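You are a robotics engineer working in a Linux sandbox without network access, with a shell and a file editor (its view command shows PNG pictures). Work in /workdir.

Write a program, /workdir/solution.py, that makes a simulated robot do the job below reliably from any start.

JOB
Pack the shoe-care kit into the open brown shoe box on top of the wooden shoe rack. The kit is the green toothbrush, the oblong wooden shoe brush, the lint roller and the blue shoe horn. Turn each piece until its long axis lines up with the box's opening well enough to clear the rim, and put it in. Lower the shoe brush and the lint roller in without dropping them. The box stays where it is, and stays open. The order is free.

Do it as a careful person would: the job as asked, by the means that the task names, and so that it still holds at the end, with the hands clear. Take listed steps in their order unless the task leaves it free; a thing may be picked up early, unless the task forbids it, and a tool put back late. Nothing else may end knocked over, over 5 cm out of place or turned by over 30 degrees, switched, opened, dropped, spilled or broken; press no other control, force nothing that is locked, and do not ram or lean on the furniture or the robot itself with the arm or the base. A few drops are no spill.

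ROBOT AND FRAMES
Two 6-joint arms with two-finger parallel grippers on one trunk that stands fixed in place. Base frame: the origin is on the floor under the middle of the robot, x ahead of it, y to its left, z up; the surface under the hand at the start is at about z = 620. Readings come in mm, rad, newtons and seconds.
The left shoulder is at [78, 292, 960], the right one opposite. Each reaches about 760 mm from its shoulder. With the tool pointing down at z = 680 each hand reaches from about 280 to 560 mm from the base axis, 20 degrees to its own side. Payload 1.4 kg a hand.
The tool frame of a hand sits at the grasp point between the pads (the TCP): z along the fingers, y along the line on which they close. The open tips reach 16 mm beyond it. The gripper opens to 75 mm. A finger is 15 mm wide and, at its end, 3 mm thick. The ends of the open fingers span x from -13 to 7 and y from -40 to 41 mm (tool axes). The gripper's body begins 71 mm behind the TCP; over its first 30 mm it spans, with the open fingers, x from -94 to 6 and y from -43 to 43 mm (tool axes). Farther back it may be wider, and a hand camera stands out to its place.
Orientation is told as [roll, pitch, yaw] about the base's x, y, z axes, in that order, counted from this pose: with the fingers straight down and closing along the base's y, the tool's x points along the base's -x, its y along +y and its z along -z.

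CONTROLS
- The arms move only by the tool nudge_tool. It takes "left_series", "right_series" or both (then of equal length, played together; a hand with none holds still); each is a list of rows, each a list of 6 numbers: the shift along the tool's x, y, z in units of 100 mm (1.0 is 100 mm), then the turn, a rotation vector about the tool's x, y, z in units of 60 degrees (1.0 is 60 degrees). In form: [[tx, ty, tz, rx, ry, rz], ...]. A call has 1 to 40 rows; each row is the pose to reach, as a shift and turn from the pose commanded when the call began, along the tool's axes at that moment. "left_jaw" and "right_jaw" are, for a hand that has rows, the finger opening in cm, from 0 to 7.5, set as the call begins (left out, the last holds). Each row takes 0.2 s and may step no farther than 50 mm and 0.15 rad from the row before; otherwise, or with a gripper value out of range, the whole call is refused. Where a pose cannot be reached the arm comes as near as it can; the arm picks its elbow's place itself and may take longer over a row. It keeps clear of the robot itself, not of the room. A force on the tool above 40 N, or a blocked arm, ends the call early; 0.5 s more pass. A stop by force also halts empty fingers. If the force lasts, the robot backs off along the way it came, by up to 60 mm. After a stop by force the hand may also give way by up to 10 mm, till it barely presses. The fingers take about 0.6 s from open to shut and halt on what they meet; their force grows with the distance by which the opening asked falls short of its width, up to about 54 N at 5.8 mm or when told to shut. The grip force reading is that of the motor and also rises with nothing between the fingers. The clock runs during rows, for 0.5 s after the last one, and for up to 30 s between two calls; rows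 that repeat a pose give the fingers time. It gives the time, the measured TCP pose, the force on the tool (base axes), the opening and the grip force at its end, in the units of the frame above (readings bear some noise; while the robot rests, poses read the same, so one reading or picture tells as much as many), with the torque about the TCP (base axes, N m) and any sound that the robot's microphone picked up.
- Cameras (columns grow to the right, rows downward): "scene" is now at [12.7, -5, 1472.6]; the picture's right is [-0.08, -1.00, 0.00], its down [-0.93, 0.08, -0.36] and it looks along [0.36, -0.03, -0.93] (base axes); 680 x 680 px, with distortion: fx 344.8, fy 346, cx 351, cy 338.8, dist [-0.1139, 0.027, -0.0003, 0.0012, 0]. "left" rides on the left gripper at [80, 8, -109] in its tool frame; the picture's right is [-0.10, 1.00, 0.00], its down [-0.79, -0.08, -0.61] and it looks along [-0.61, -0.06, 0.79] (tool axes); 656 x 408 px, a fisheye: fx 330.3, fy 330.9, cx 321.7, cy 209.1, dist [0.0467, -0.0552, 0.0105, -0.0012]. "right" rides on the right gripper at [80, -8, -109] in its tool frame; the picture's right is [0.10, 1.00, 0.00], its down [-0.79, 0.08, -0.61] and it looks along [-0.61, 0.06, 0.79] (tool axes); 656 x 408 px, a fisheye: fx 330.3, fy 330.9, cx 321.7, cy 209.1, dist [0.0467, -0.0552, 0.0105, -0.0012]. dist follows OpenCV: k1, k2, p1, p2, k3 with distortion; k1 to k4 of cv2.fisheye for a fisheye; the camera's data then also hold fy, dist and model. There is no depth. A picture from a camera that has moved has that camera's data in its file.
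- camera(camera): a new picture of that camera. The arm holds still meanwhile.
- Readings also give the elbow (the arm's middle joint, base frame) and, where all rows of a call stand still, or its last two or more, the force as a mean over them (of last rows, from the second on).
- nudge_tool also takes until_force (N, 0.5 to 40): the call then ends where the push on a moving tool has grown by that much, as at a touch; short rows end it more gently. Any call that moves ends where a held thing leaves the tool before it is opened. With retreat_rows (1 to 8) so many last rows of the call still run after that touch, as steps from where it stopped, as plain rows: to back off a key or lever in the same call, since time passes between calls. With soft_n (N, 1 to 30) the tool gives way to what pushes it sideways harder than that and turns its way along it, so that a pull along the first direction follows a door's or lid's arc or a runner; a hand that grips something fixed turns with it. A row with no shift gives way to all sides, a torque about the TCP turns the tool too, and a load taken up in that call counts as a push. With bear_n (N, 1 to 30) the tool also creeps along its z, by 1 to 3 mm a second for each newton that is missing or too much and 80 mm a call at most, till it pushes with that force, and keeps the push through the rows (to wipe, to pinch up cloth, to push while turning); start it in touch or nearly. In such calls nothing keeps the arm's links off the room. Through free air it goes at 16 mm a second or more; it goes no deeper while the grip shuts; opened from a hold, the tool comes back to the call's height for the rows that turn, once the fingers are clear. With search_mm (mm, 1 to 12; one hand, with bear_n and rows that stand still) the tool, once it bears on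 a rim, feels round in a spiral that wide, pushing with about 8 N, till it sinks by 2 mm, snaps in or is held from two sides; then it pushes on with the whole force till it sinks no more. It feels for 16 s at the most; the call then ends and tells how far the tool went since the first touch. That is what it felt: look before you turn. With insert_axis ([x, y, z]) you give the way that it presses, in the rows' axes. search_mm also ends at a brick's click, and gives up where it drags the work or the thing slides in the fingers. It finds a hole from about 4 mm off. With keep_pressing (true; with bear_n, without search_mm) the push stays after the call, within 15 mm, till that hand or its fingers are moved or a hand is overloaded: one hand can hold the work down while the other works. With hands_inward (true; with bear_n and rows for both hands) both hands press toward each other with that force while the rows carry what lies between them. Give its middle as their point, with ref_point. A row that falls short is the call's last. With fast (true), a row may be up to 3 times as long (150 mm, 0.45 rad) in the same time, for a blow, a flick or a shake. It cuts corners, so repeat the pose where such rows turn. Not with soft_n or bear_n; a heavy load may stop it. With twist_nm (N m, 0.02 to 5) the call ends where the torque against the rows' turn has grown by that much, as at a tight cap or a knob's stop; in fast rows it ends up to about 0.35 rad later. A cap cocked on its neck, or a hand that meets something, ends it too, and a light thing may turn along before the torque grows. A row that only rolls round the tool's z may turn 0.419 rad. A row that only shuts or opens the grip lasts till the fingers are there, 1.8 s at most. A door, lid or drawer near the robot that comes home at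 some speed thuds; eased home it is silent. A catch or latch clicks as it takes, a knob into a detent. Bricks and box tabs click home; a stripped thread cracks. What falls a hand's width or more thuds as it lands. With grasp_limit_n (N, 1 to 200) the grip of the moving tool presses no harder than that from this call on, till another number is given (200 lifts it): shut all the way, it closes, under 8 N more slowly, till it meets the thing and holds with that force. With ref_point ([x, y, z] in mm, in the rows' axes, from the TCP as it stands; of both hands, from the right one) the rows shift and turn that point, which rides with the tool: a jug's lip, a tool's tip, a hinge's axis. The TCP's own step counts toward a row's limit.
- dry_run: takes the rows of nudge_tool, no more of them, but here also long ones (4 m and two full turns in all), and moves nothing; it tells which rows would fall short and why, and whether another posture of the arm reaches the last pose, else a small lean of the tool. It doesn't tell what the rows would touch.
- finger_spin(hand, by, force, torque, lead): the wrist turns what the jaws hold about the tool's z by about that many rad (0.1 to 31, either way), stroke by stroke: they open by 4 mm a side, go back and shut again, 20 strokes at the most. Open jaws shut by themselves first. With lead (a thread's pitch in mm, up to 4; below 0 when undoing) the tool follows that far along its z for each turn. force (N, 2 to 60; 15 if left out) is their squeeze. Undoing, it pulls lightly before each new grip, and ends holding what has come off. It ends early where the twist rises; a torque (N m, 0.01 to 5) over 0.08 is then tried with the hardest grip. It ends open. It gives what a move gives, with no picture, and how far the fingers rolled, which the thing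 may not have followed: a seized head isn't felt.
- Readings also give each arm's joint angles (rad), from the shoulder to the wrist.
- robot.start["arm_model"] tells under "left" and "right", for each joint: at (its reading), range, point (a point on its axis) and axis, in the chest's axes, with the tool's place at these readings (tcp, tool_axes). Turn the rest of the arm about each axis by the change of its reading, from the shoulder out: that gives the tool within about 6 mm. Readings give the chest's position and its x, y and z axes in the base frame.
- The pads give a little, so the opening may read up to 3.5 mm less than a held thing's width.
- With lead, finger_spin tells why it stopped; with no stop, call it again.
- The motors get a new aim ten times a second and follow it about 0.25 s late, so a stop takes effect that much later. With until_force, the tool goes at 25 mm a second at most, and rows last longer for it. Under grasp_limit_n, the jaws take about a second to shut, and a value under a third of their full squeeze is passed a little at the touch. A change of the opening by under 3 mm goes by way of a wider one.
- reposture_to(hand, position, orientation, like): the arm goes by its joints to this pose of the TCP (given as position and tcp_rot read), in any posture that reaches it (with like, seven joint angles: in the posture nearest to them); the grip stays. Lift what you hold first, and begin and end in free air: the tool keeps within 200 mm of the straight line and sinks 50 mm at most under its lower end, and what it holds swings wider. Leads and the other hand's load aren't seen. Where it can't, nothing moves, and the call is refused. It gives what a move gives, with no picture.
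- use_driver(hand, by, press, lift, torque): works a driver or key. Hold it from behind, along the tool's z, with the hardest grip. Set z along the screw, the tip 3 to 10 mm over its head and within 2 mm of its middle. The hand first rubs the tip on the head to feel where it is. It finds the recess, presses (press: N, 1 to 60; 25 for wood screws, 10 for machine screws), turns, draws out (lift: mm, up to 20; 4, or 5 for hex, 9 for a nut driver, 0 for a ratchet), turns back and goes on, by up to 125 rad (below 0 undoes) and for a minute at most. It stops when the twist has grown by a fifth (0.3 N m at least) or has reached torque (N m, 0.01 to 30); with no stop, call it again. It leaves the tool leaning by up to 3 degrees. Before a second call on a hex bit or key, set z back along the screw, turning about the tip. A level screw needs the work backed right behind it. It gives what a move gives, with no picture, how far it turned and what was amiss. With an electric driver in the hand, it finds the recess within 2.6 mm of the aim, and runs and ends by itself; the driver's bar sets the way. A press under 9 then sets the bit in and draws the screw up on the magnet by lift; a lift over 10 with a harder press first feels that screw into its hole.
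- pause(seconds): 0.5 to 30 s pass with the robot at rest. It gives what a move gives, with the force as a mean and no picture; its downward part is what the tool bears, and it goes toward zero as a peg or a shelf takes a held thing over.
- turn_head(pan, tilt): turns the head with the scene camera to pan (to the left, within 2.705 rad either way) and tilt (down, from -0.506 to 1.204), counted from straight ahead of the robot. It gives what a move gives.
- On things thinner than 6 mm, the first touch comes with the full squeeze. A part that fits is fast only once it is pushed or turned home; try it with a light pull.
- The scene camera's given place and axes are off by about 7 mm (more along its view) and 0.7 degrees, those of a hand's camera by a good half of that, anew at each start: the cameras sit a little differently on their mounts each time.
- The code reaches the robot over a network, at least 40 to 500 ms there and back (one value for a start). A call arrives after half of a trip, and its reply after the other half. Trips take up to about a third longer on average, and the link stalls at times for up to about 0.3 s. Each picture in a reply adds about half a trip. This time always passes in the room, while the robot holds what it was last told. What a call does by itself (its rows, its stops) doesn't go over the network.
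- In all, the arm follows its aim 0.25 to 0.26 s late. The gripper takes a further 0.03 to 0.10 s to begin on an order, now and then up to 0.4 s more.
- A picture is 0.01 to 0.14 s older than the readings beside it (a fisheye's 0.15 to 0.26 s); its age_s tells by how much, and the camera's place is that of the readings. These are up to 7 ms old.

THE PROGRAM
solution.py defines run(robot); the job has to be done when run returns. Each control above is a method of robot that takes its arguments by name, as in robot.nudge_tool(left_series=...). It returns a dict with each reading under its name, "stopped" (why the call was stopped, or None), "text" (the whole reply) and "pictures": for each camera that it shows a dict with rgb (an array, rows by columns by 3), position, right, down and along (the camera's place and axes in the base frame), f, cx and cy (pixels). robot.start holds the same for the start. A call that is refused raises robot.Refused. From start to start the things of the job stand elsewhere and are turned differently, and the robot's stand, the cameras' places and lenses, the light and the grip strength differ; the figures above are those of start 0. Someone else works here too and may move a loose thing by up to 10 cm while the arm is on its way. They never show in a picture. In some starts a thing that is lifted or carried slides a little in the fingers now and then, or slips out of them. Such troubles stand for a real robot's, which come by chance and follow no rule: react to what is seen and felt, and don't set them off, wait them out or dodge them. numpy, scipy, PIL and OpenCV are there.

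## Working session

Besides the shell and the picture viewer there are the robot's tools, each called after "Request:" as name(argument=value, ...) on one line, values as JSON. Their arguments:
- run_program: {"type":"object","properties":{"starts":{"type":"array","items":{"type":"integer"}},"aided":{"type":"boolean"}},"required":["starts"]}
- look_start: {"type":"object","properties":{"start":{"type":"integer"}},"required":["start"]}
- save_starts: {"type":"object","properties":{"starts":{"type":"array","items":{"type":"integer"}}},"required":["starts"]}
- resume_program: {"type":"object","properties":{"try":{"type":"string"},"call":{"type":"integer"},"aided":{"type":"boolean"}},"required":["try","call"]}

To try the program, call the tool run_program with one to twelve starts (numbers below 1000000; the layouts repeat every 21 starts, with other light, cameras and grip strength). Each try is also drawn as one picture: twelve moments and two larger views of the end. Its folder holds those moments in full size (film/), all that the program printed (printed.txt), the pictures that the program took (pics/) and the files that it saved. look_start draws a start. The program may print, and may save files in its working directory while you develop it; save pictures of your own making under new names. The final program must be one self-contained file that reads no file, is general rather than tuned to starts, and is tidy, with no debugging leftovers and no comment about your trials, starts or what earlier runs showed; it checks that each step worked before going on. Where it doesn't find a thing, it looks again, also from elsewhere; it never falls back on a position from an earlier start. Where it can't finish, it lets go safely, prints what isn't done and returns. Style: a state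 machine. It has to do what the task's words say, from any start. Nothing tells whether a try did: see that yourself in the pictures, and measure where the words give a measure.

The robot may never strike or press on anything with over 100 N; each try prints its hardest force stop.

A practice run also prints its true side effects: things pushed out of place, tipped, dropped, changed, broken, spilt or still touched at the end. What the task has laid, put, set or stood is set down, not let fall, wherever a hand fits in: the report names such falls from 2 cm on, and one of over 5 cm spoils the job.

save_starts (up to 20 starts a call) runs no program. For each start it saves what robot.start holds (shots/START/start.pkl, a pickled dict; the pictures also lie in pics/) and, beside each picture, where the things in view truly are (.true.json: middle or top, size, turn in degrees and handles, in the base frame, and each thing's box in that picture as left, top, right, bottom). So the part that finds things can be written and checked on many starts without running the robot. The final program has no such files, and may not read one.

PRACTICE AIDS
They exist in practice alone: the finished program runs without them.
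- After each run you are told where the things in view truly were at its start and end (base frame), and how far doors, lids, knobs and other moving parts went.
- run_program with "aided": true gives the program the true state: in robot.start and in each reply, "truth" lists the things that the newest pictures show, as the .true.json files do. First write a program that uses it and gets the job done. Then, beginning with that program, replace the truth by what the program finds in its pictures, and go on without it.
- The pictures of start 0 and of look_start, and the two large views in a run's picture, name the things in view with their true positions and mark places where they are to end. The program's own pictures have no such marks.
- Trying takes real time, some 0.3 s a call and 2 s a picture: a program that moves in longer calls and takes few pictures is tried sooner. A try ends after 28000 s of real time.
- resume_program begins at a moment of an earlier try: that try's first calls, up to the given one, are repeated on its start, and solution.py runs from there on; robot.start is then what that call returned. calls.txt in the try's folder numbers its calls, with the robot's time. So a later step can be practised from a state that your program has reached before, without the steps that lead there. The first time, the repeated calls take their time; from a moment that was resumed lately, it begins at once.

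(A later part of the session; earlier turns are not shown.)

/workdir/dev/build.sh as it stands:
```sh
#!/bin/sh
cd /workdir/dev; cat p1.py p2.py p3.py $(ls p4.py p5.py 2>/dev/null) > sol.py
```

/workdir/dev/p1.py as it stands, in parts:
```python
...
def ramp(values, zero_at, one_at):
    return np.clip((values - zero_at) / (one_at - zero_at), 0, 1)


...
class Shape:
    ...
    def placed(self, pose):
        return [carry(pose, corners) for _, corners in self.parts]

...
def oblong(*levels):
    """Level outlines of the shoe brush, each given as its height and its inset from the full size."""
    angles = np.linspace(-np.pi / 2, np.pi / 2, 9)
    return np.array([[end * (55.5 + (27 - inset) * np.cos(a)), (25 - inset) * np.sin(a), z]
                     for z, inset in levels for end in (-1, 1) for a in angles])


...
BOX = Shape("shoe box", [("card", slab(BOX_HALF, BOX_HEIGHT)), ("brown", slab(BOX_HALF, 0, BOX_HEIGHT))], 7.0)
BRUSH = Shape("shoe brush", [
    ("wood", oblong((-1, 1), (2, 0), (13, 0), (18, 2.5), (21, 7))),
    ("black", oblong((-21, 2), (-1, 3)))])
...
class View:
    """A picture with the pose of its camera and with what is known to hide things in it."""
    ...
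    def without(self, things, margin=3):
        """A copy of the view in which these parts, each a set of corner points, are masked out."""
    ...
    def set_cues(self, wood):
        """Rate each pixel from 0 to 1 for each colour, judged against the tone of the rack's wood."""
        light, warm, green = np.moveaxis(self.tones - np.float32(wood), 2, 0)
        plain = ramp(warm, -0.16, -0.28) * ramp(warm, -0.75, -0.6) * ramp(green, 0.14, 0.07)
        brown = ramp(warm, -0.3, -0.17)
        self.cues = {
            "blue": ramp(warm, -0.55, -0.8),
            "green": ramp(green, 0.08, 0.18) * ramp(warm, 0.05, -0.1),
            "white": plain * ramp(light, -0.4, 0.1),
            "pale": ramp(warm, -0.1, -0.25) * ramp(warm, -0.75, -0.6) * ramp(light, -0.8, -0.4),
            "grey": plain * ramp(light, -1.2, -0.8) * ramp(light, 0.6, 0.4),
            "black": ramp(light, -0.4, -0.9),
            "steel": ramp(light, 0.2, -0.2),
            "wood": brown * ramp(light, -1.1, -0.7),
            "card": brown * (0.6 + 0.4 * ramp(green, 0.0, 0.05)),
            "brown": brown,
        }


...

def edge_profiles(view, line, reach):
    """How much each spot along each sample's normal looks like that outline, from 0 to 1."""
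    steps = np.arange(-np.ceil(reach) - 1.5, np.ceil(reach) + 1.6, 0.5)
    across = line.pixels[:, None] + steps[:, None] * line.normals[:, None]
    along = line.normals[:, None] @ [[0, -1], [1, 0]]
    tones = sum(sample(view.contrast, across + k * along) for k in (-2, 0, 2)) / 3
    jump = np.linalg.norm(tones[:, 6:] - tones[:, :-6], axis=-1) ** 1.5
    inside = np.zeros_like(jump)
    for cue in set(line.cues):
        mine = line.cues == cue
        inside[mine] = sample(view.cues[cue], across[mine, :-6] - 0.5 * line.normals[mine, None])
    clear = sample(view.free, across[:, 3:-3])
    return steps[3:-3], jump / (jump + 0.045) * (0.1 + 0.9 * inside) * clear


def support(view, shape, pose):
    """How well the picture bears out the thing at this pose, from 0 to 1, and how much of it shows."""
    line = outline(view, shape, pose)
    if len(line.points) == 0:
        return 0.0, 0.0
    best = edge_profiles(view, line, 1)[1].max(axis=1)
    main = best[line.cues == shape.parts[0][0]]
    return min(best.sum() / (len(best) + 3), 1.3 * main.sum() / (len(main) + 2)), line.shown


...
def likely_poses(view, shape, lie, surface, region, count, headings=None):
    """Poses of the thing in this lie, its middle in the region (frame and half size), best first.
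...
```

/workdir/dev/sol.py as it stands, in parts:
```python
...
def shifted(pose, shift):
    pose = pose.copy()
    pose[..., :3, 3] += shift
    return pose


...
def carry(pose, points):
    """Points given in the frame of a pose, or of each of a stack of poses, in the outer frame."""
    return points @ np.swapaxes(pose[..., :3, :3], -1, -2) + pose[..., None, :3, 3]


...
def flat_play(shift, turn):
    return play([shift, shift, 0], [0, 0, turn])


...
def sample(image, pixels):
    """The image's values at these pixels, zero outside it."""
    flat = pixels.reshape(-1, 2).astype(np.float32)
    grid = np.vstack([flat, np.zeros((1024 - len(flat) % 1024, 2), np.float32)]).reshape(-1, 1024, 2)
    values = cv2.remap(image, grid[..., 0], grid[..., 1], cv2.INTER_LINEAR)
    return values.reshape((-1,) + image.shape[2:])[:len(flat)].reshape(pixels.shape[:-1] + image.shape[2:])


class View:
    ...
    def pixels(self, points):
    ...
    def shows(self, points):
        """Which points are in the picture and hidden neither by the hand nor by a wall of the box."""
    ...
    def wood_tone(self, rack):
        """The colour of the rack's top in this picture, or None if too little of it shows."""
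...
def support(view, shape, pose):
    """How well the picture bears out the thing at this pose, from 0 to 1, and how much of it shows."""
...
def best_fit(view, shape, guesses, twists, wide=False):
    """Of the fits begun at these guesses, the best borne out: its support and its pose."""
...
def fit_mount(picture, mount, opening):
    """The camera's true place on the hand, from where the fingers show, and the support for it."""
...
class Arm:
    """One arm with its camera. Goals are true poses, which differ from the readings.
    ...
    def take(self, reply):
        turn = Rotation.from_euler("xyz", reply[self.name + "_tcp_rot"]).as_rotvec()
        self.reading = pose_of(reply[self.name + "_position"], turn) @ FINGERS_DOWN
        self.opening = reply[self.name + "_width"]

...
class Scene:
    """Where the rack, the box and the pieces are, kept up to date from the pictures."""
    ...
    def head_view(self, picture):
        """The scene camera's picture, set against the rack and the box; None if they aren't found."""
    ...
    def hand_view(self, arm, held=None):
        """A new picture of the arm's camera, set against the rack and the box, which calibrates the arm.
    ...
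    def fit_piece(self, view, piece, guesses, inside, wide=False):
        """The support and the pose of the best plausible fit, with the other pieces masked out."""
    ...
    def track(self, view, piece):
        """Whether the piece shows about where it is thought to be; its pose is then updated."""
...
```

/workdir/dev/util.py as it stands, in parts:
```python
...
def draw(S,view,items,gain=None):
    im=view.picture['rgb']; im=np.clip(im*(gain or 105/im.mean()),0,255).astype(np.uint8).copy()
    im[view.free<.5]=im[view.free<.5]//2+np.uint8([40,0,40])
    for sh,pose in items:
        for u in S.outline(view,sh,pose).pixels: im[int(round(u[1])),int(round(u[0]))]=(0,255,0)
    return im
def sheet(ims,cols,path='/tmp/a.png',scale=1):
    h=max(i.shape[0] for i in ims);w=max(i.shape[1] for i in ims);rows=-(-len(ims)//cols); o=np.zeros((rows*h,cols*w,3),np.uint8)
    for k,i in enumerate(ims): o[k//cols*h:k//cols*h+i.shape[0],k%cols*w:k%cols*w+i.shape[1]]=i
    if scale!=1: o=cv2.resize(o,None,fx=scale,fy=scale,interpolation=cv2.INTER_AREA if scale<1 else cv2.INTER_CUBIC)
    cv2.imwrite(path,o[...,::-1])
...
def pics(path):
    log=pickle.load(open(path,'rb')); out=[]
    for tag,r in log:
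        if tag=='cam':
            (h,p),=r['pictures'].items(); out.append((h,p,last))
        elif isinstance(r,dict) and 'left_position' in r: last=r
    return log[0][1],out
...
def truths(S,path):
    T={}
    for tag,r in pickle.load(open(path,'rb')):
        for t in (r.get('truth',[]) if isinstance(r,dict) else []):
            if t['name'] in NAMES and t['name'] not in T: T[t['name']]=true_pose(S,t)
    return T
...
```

View /tmp/a.png

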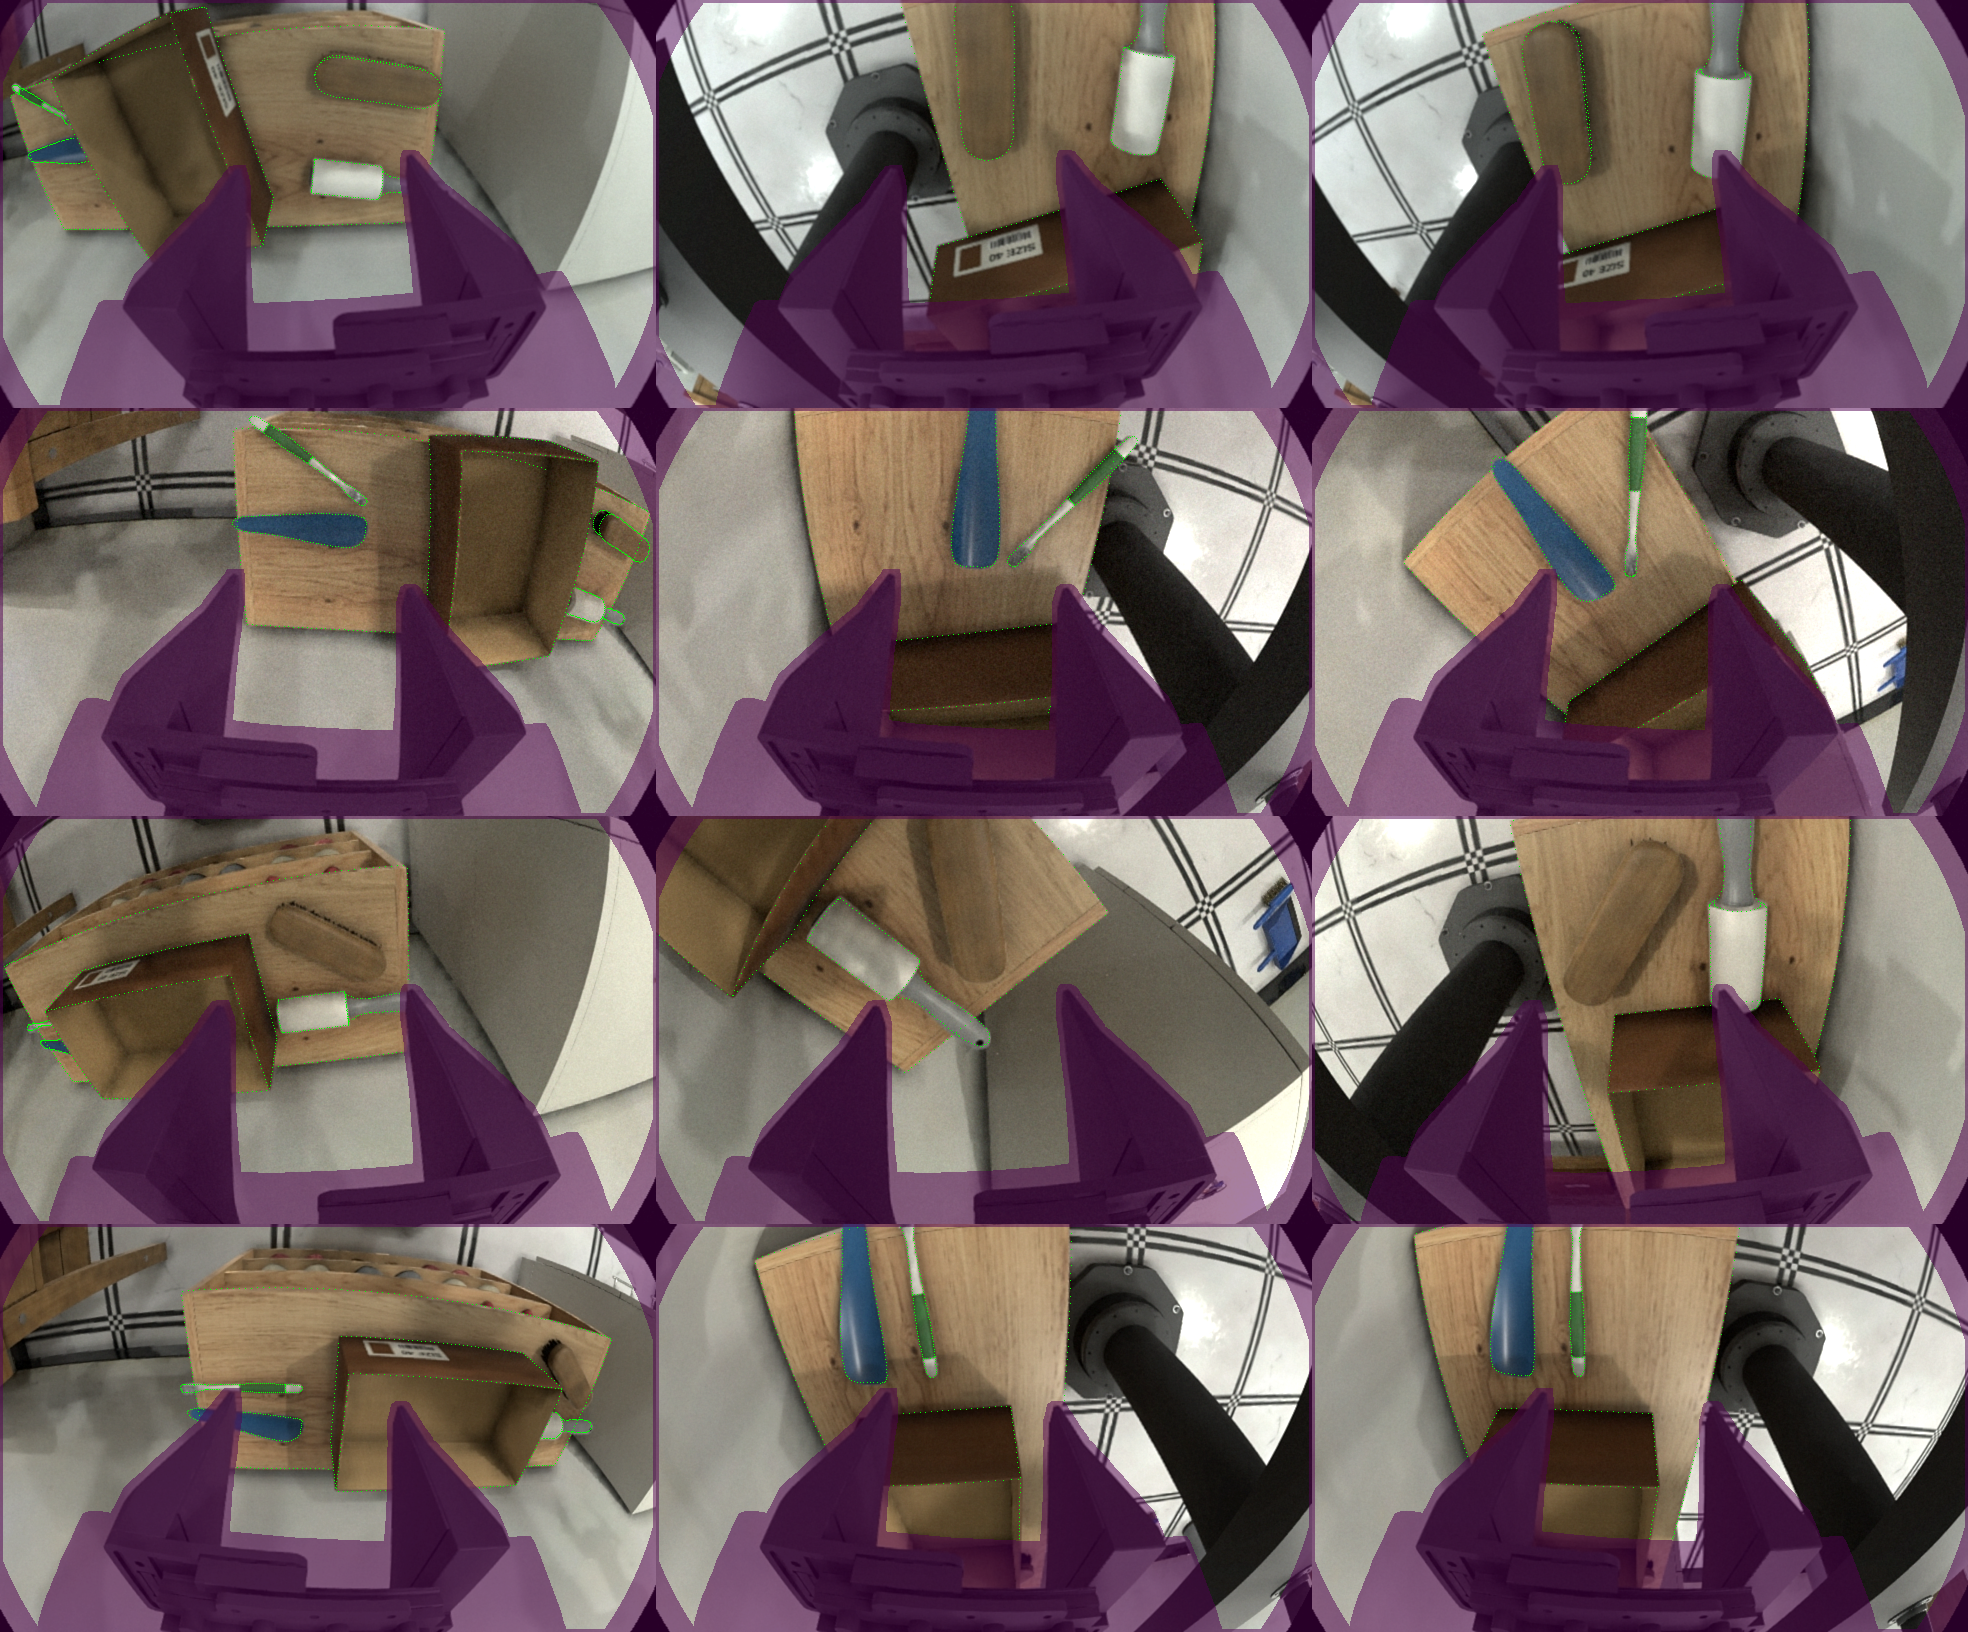

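```bash
cd /workdir/dev; cat > t11.py <<'EOF'
# cache calibrated views with the true brush pose for tuning
import sol as S; from util import *
class Rb: pass
out=[]
for f in sorted(glob.glob('../runs/008_*/log.pkl'))+sorted(glob.glob('../runs/004_*/log.pkl'))+sorted(glob.glob('../runs/006_*/log.pkl')):
    st,P=pics(f); T=truths(S,f); rb=Rb(); rb.start=st
    arms={h:S.Arm(rb,h) for h in('left','right')}; sc=S.Scene(); n=0
    if not any(x[0]=='scene' for x in P): P=[('scene',st['pictures']['scene'],st)]+P
    arms['left'].mount,_=S.fit_mount(st['pictures']['left'],arms['left'].mount,75)
    for h,p,r in P:
        if h=='scene':
            v=sc.head_view(p); wood=v.wood_tone(sc.rack); op=None
        elif h=='left':
            n+=1
            if n==1 and '008' in f or (n>6 and '004' in f): continue
            a=arms[h]; a.take(r); a.picture=lambda p=p:p; v=sc.hand_view(a); wood=a.wood
            if not v.sure or a.opening<70: continue
        else: continue
        sh=sc.box[:3,3]-T['shoe box'][:3,3]
        TT={k:S.shifted(t,sh) for k,t in T.items()}
        s,ps=S.best_fit(v,S.BRUSH,[TT['shoe brush']],S.flat_play(3,S.DEG)); TT['shoe brush']=ps
        if S.support(v,S.BRUSH,ps)[1]<.3: continue
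        pts=S.carry(ps,np.mgrid[-65:66:5,-15:16:5,21:22].reshape(3,-1).T); pts=pts[v.shows(pts)]
        t=S.sample(v.tones,v.pixels(pts))-wood
        print(f[8:-8],h,'%.2f'%s,np.percentile(t[:,0],[10,50,90]),np.median(t[:,1:],0))
        out.append(dict(f=f,h=h,p=p,pose=v.pose,free=v.free.astype(np.uint8),wood=wood,rack=sc.rack,box=sc.box,T=TT))
pickle.dump(out,open('views.pkl','wb'))
EOF
python t11.py
```

```text
008_start1 scene 0.67 [-0.28 -0.22 -0.19] [0.03 0.01]
008_start1 left 0.42 [-0.31 -0.24 -0.2 ] [0.01 0.  ]
008_start1 left 0.55 [-0.37 -0.29 -0.2 ] [0.05 0.01]
008_start1 left 0.62 [-0.33 -0.24 -0.14] [0.04 0.01]
008_start10 scene 0.48 [-0.35 -0.23 -0.15] [0.04 0.01]
008_start10 left 0.60 [-0.36 -0.3  -0.24] [0.06 0.01]
008_start10 left 0.61 [-0.32 -0.23 -0.15] [ 0.02 -0.  ]
008_start10 left 0.61 [-0.34 -0.25 -0.17] [0.07 0.  ]
008_start11 scene 0.77 [-0.33 -0.24 -0.17] [0.03 0.01]
008_start11 left 0.70 [-0.29 -0.2  -0.15] [0.02 0.  ]
008_start11 left 0.60 [-0.42 -0.34 -0.26] [0.05 0.01]
008_start11 left 0.61 [-0.44 -0.34 -0.24] [0.04 0.01]
008_start12 scene 0.77 [-0.29 -0.18 -0.13] [0.02 0.01]
008_start12 left 0.72 [-0.27 -0.21 -0.16] [0.01 0.01]
008_start12 left 0.65 [-0.35 -0.26 -0.18] [0.03 0.01]
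008_start12 left 0.65 [-0.44 -0.36 -0.29] [0.05 0.01]
008_start3 scene 0.57 [-0.3  -0.24 -0.19] [0.03 0.  ]
008_start3 left 0.38 [-0.35 -0.26 -0.2 ] [0.03 0.  ]
008_start3 left 0.61 [-0.26 -0.18 -0.08] [-0.02 -0.  ]
008_start3 left 0.63 [-0.38 -0.3  -0.21] [0.06 0.01]
008_start5 scene 0.70 [-0.33 -0.2  -0.15] [0.03 0.01]
008_start5 left 0.51 [-0.32 -0.24 -0.17] [0.02 0.01]
008_start5 left 0.61 [-0.42 -0.33 -0.22] [0.05 0.01]
008_start5 left 0.71 [-0.36 -0.26 -0.13] [0.04 0.01]
008_start6 scene 0.77 [-0.25 -0.19 -0.13] [0.03 0.  ]
008_start6 left 0.63 [-0.27 -0.21 -0.15] [0.03 0.  ]
008_start6 left 0.60 [-0.33 -0.24 -0.14] [0.06 0.01]
008_start6 left 0.67 [-0.37 -0.26 -0.14] [0.04 0.  ]
008_start7 scene 0.81 [-0.28 -0.19 -0.13] [0.02 0.01]
008_start7 left 0.73 [-0.29 -0.21 -0.15] [0.01 0.01]
008_start7 left 0.60 [-0.42 -0.35 -0.27] [0.04 0.01]
008_start7 left 0.70 [-0.48 -0.39 -0.32] [0.04 0.01]
008_start8 scene 0.78 [-0.35 -0.25 -0.19] [0.02 0.01]
008_start8 left 0.62 [-0.38 -0.3  -0.23] [0.02 0.01]
008_start8 left 0.67 [-0.33 -0.26 -0.2 ] [0.02 0.01]
008_start8 left 0.75 [-0.41 -0.33 -0.25] [0.06 0.01]
008_start9 scene 0.68 [-0.27 -0.21 -0.16] [0.02 0.  ]
008_start9 left 0.57 [-0.33 -0.27 -0.21] [0.03 0.01]
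008_start9 left 0.60 [-0.3  -0.23 -0.16] [0.02 0.  ]
008_start9 left 0.46 [-0.42 -0.33 -0.25] [0.06 0.01]
004_start0 scene 0.68 [-0.22 -0.18 -0.13] [0.02 0.  ]
004_start0 left 0.82 [-0.32 -0.28 -0.24] [0.01 0.  ]
004_start0 left 0.73 [-0.2  -0.17 -0.12] [-0.01 -0.  ]
004_start0 left 0.48 [-0.28 -0.23 -0.16] [0.04 0.01]
004_start0 left 0.63 [-0.33 -0.24 -0.17] [-0.02 -0.  ]
004_start0 left 0.67 [-0.31 -0.22 -0.06] [-0.03 -0.01]
004_start16 scene 0.74 [-0.47 -0.28 -0.23] [0.03 0.  ]
004_start16 left 0.84 [-0.31 -0.26 -0.2 ] [0.05 0.  ]
004_start16 left 0.80 [-0.4  -0.35 -0.29] [0.05 0.01]
004_start16 left 0.58 [-0.52 -0.4  -0.32] [ 0.06 -0.  ]
004_start16 left 0.72 [-0.4  -0.2  -0.07] [-0.05 -0.01]
004_start2 scene 0.79 [-0.24 -0.19 -0.13] [0.03 0.01]
004_start2 left 0.64 [-0.3  -0.24 -0.18] [0.04 0.  ]
004_start2 left 0.69 [-0.2  -0.15 -0.09] [0.03 0.  ]
004_start2 left 0.82 [-0.07  0.05  0.11] [-0.08 -0.02]
004_start4 scene 0.81 [-0.26 -0.18 -0.13] [0.02 0.01]
004_start4 left 0.78 [-0.24 -0.16 -0.11] [-0.    0.01]
004_start4 left 0.79 [-0.23 -0.17 -0.13] [-0.02  0.  ]
004_start4 left 0.58 [-0.3  -0.24 -0.21] [0.03 0.01]
004_start4 left 0.48 [-0.43 -0.36 -0.32] [-0.01 -0.  ]
004_start4 left 0.77 [-0.29 -0.18 -0.03] [-0.05 -0.01]
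006_start2 scene 0.79 [-0.24 -0.19 -0.13] [0.03 0.01]
006_start2 left 0.67 [-0.31 -0.23 -0.14] [0.04 0.  ]
006_start2 left 0.69 [-0.69 -0.41 -0.25] [0.05 0.01]
006_start2 left 0.65 [-0.88 -0.45 -0.17] [0.04 0.01]
006_start2 scene 0.48 [-0.    0.1   0.14] [-0.02  0.  ]
006_start2 scene 0.79 [-0.27 -0.2  -0.14] [0.02 0.  ]
006_start2 scene 0.80 [-0.26 -0.2  -0.13] [0.04 0.  ]
006_start2 scene 0.80 [-0.26 -0.2  -0.13] [0.03 0.01]
```

```bash
cd /workdir/dev; python - <<'EOF'
s=open('p1.py').read()
s=s.replace('''    ("wood", oblong((-1, 1)''','''    ("block", oblong((-1, 1)''')
s=s.replace('''            "card": brown''','''            "block": brown * ramp(light, -1.3, -0.9) * (1 - 0.8 * ramp(light, -0.15, -0.03)),
            "card": brown''')
a=s.index('def edge_profiles'); b=s.index('def support')
s=s[:a]+'''FAINT = 0.07
def edge_profiles(view, line, reach):
    """How much each spot along each sample's normal looks like that outline, from 0 to 1."""
    steps = np.arange(-np.ceil(reach) - 1.5, np.ceil(reach) + 1.6, 0.5)
    across = line.pixels[:, None] + steps[:, None] * line.normals[:, None]
    along = line.normals[:, None] @ [[0, -1], [1, 0]]
    tones = sum(sample(view.contrast, across + k * along) for k in (-3, -1.5, 0, 1.5, 3)) / 5
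    jump = np.linalg.norm(tones[:, 6:] - tones[:, :-6], axis=-1)
    jump = (jump / np.where(line.cues == "block", FAINT, 0.125)[:, None]) ** 1.5
    inside = np.zeros_like(jump)
    for cue in set(line.cues):
        mine = line.cues == cue
        inside[mine] = sample(view.cues[cue], across[mine, :-6] - 0.5 * line.normals[mine, None])
    clear = sample(view.free, across[:, 3:-3])
    return steps[3:-3], jump / (jump + 1) * (0.1 + 0.9 * inside) * clear


'''+s[b:]
open('p1.py','w').write(s)
EOF
./build.sh
cat > t12.py <<'EOF'
import sol as S; from util import *
import sys
V=pickle.load(open('views.pkl','rb'))[:-4]
ims=[];R=[]
for d in V[int(sys.argv[1])::2]:
    v=S.View(d['p'],d['pose']); v.free=np.float32(d['free']); v.box=d['box']; v.set_cues(d['wood'])
    sc=S.Scene(); sc.rack,sc.box=d['rack'],d['box']
    for q in sc.pieces[:3]: q.pose=d['T'][q.name]; sc.track(v,q)
    b=sc.pieces[3]; t=d['T']['shoe brush']
    plain=v.without(S.BOX.placed(sc.box)+[x for o in sc.pieces[:3] for x in o.shape.placed(o.pose)],2)
    g=S.likely_poses(plain,S.BRUSH,np.eye(4),620,(sc.rack,S.RACK_HALF),12,np.arange(0,180,7.5)*S.DEG)
    F=[sc.fit_piece(v,b,[x],False) for x in g]; F=[(s,p,k) for k,(s,p) in enumerate(F) if p is not None]
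    good=[(s,k) for s,p,k in F if np.linalg.norm(p[:3,3]-t[:3,3])<10]
    bad=max([x for x in F if np.linalg.norm(x[1][:3,3]-t[:3,3])>=25],key=lambda x:x[0],default=(0,t,0))
    s0,_=sc.fit_piece(v,b,[t],False)
    print(d['f'][8:-8],d['h'],'at true %.2f'%s0,'found',np.array(max(good,default=(0,-1))),'false %.2f'%bad[0],bad[2],'shown %.2f'%S.support(plain,S.BRUSH,bad[1])[1])
    im=draw(S,v,[(S.BRUSH,bad[1])]); ims.append((bad[0]-s0,im if d['h']!='scene' else cv2.resize(im[190:450,130:550],(656,408))))
ims.sort(key=lambda x:-x[0]); sheet([i for _,i in ims[:6]],3,path='/tmp/a%s.png'%sys.argv[1])
EOF
export OMP_NUM_THREADS=1 OPENBLAS_NUM_THREADS=1; python t12.py 0 > /tmp/o0 & python t12.py 1 > /tmp/o1; wait; cat /tmp/o0 /tmp/o1; python -c "
import cv2,numpy as np
cv2.imwrite('/tmp/a.png',np.vstack([cv2.imread('/tmp/a0.png'),cv2.imread('/tmp/a1.png')]))"
```

```text
008_start1 scene at true 0.75 found [0.74 0.  ] false 0.57 10 shown 0.54
008_start1 left at true 0.72 found [0.72 3.  ] false 0.53 10 shown 0.57
008_start10 scene at true 0.57 found [0.58 1.  ] false 0.55 4 shown 0.93
008_start10 left at true 0.72 found [0.72 5.  ] false 0.61 8 shown 0.66
008_start11 scene at true 0.84 found [0.84 1.  ] false 0.65 3 shown 1.00
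008_start11 left at true 0.76 found [0.76 2.  ] false 0.65 9 shown 0.74
008_start12 scene at true 0.82 found [0.83 0.  ] false 0.62 4 shown 0.78
008_start12 left at true 0.79 found [0.79 1.  ] false 0.51 6 shown 1.00
008_start3 scene at true 0.66 found [0.67 1.  ] false 0.45 9 shown 0.95
008_start3 left at true 0.72 found [0.72 0.  ] false 0.50 4 shown 0.79
008_start5 scene at true 0.76 found [0.77 0.  ] false 0.57 6 shown 0.55
008_start5 left at true 0.77 found [0.77 3.  ] false 0.49 8 shown 1.00
008_start6 scene at true 0.79 found [0.8 1. ] false 0.64 5 shown 1.00
008_start6 left at true 0.75 found [0.75 0.  ] false 0.50 1 shown 0.95
008_start7 scene at true 0.87 found [0.87 0.  ] false 0.68 2 shown 1.00
008_start7 left at true 0.75 found [0.72 0.  ] false 0.63 11 shown 0.64
008_start8 scene at true 0.84 found [0.84 0.  ] false 0.70 3 shown 1.00
008_start8 left at true 0.81 found [0.81 4.  ] false 0.54 2 shown 0.65
008_start9 scene at true 0.77 found [0.78 0.  ] false 0.63 3 shown 0.56
008_start9 left at true 0.67 found [0.67 6.  ] false 0.51 10 shown 0.67
004_start0 scene at true 0.72 found [0.71 0.  ] false 0.55 9 shown 0.41
004_start0 left at true 0.82 found [0.82 0.  ] false 0.60 3 shown 1.00
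004_start0 left at true 0.73 found [0.73 2.  ] false 0.48 1 shown 0.90
004_start16 scene at true 0.83 found [0.83 0.  ] false 0.62 6 shown 0.92
004_start16 left at true 0.87 found [0.87 0.  ] false 0.67 3 shown 0.74
004_start16 left at true 0.86 found [0.86 6.  ] false 0.63 10 shown 0.84
004_start2 left at true 0.76 found [0.77 1.  ] false 0.67 6 shown 0.88
004_start2 left at true 0.74 found [0.74 1.  ] false 0.55 0 shown 1.00
004_start4 left at true 0.87 found [0.87 0.  ] false 0.59 3 shown 1.00
004_start4 left at true 0.72 found [ 0 -1] false 0.55 0 shown 0.98
004_start4 left at true 0.87 found [0.87 0.  ] false 0.58 4 shown 1.00
006_start2 left at true 0.81 found [0.81 3.  ] false 0.68 4 shown 0.83
006_start2 left at true 0.83 found [0.83 5.  ] false 0.59 4 shown 0.72
008_start1 left at true 0.55 found [0.55 0.  ] false 0.45 11 shown 0.53
008_start1 left at true 0.71 found [0.71 2.  ] false 0.49 9 shown 0.90
008_start10 left at true 0.71 found [0.71 0.  ] false 0.47 1 shown 1.00
008_start10 left at true 0.71 found [0.71 4.  ] false 0.52 1 shown 0.88
008_start11 left at true 0.79 found [0.79 0.  ] false 0.60 2 shown 1.00
008_start11 left at true 0.77 found [0.77 2.  ] false 0.53 9 shown 0.57
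008_start12 left at true 0.81 found [0.81 0.  ] false 0.57 4 shown 1.00
008_start12 left at true 0.81 found [0.7 9. ] false 0.57 4 shown 1.00
008_start3 left at true 0.49 found [0.51 0.  ] false 0.39 5 shown 1.00
008_start3 left at true 0.75 found [0.75 1.  ] false 0.50 5 shown 0.79
008_start5 left at true 0.63 found [0.63 2.  ] false 0.40 3 shown 1.00
008_start5 left at true 0.80 found [0.8 0. ] false 0.58 7 shown 1.00
008_start6 left at true 0.71 found [0.71 0.  ] false 0.45 2 shown 1.00
008_start6 left at true 0.81 found [0.81 3.  ] false 0.51 10 shown 0.73
008_start7 left at true 0.81 found [0.81 3.  ] false 0.62 2 shown 1.00
008_start7 left at true 0.82 found [0.82 3.  ] false 0.64 0 shown 0.91
008_start8 left at true 0.77 found [0.77 0.  ] false 0.55 9 shown 0.75
008_start8 left at true 0.82 found [0.82 0.  ] false 0.63 3 shown 0.95
008_start9 left at true 0.73 found [0.73 0.  ] false 0.52 4 shown 0.89
008_start9 left at true 0.57 found [0.57 0.  ] false 0.43 2 shown 0.91
004_start0 left at true 0.90 found [0.89 0.  ] false 0.57 5 shown 1.00
004_start0 left at true 0.62 found [ 0 -1] false 0.43 1 shown 0.89
004_start0 left at true 0.82 found [0.82 0.  ] false 0.59 7 shown 0.92
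004_start16 left at true 0.90 found [0.9 0. ] false 0.69 1 shown 0.78
004_start16 left at true 0.72 found [ 0 -1] false 0.57 11 shown 1.00
004_start2 scene at true 0.83 found [0.84 1.  ] false 0.72 6 shown 0.85
004_start2 left at true 0.78 found [0.77 0.  ] false 0.65 6 shown 0.88
004_start4 scene at true 0.86 found [0.87 0.  ] false 0.65 4 shown 1.00
004_start4 left at true 0.88 found [0.88 0.  ] false 0.63 3 shown 1.00
004_start4 left at true 0.57 found [ 0 -1] false 0.48 8 shown 0.75
006_start2 scene at true 0.83 found [0.84 1.  ] false 0.72 6 shown 0.85
006_start2 left at true 0.83 found [0.83 0.  ] false 0.74 7 shown 0.71
```

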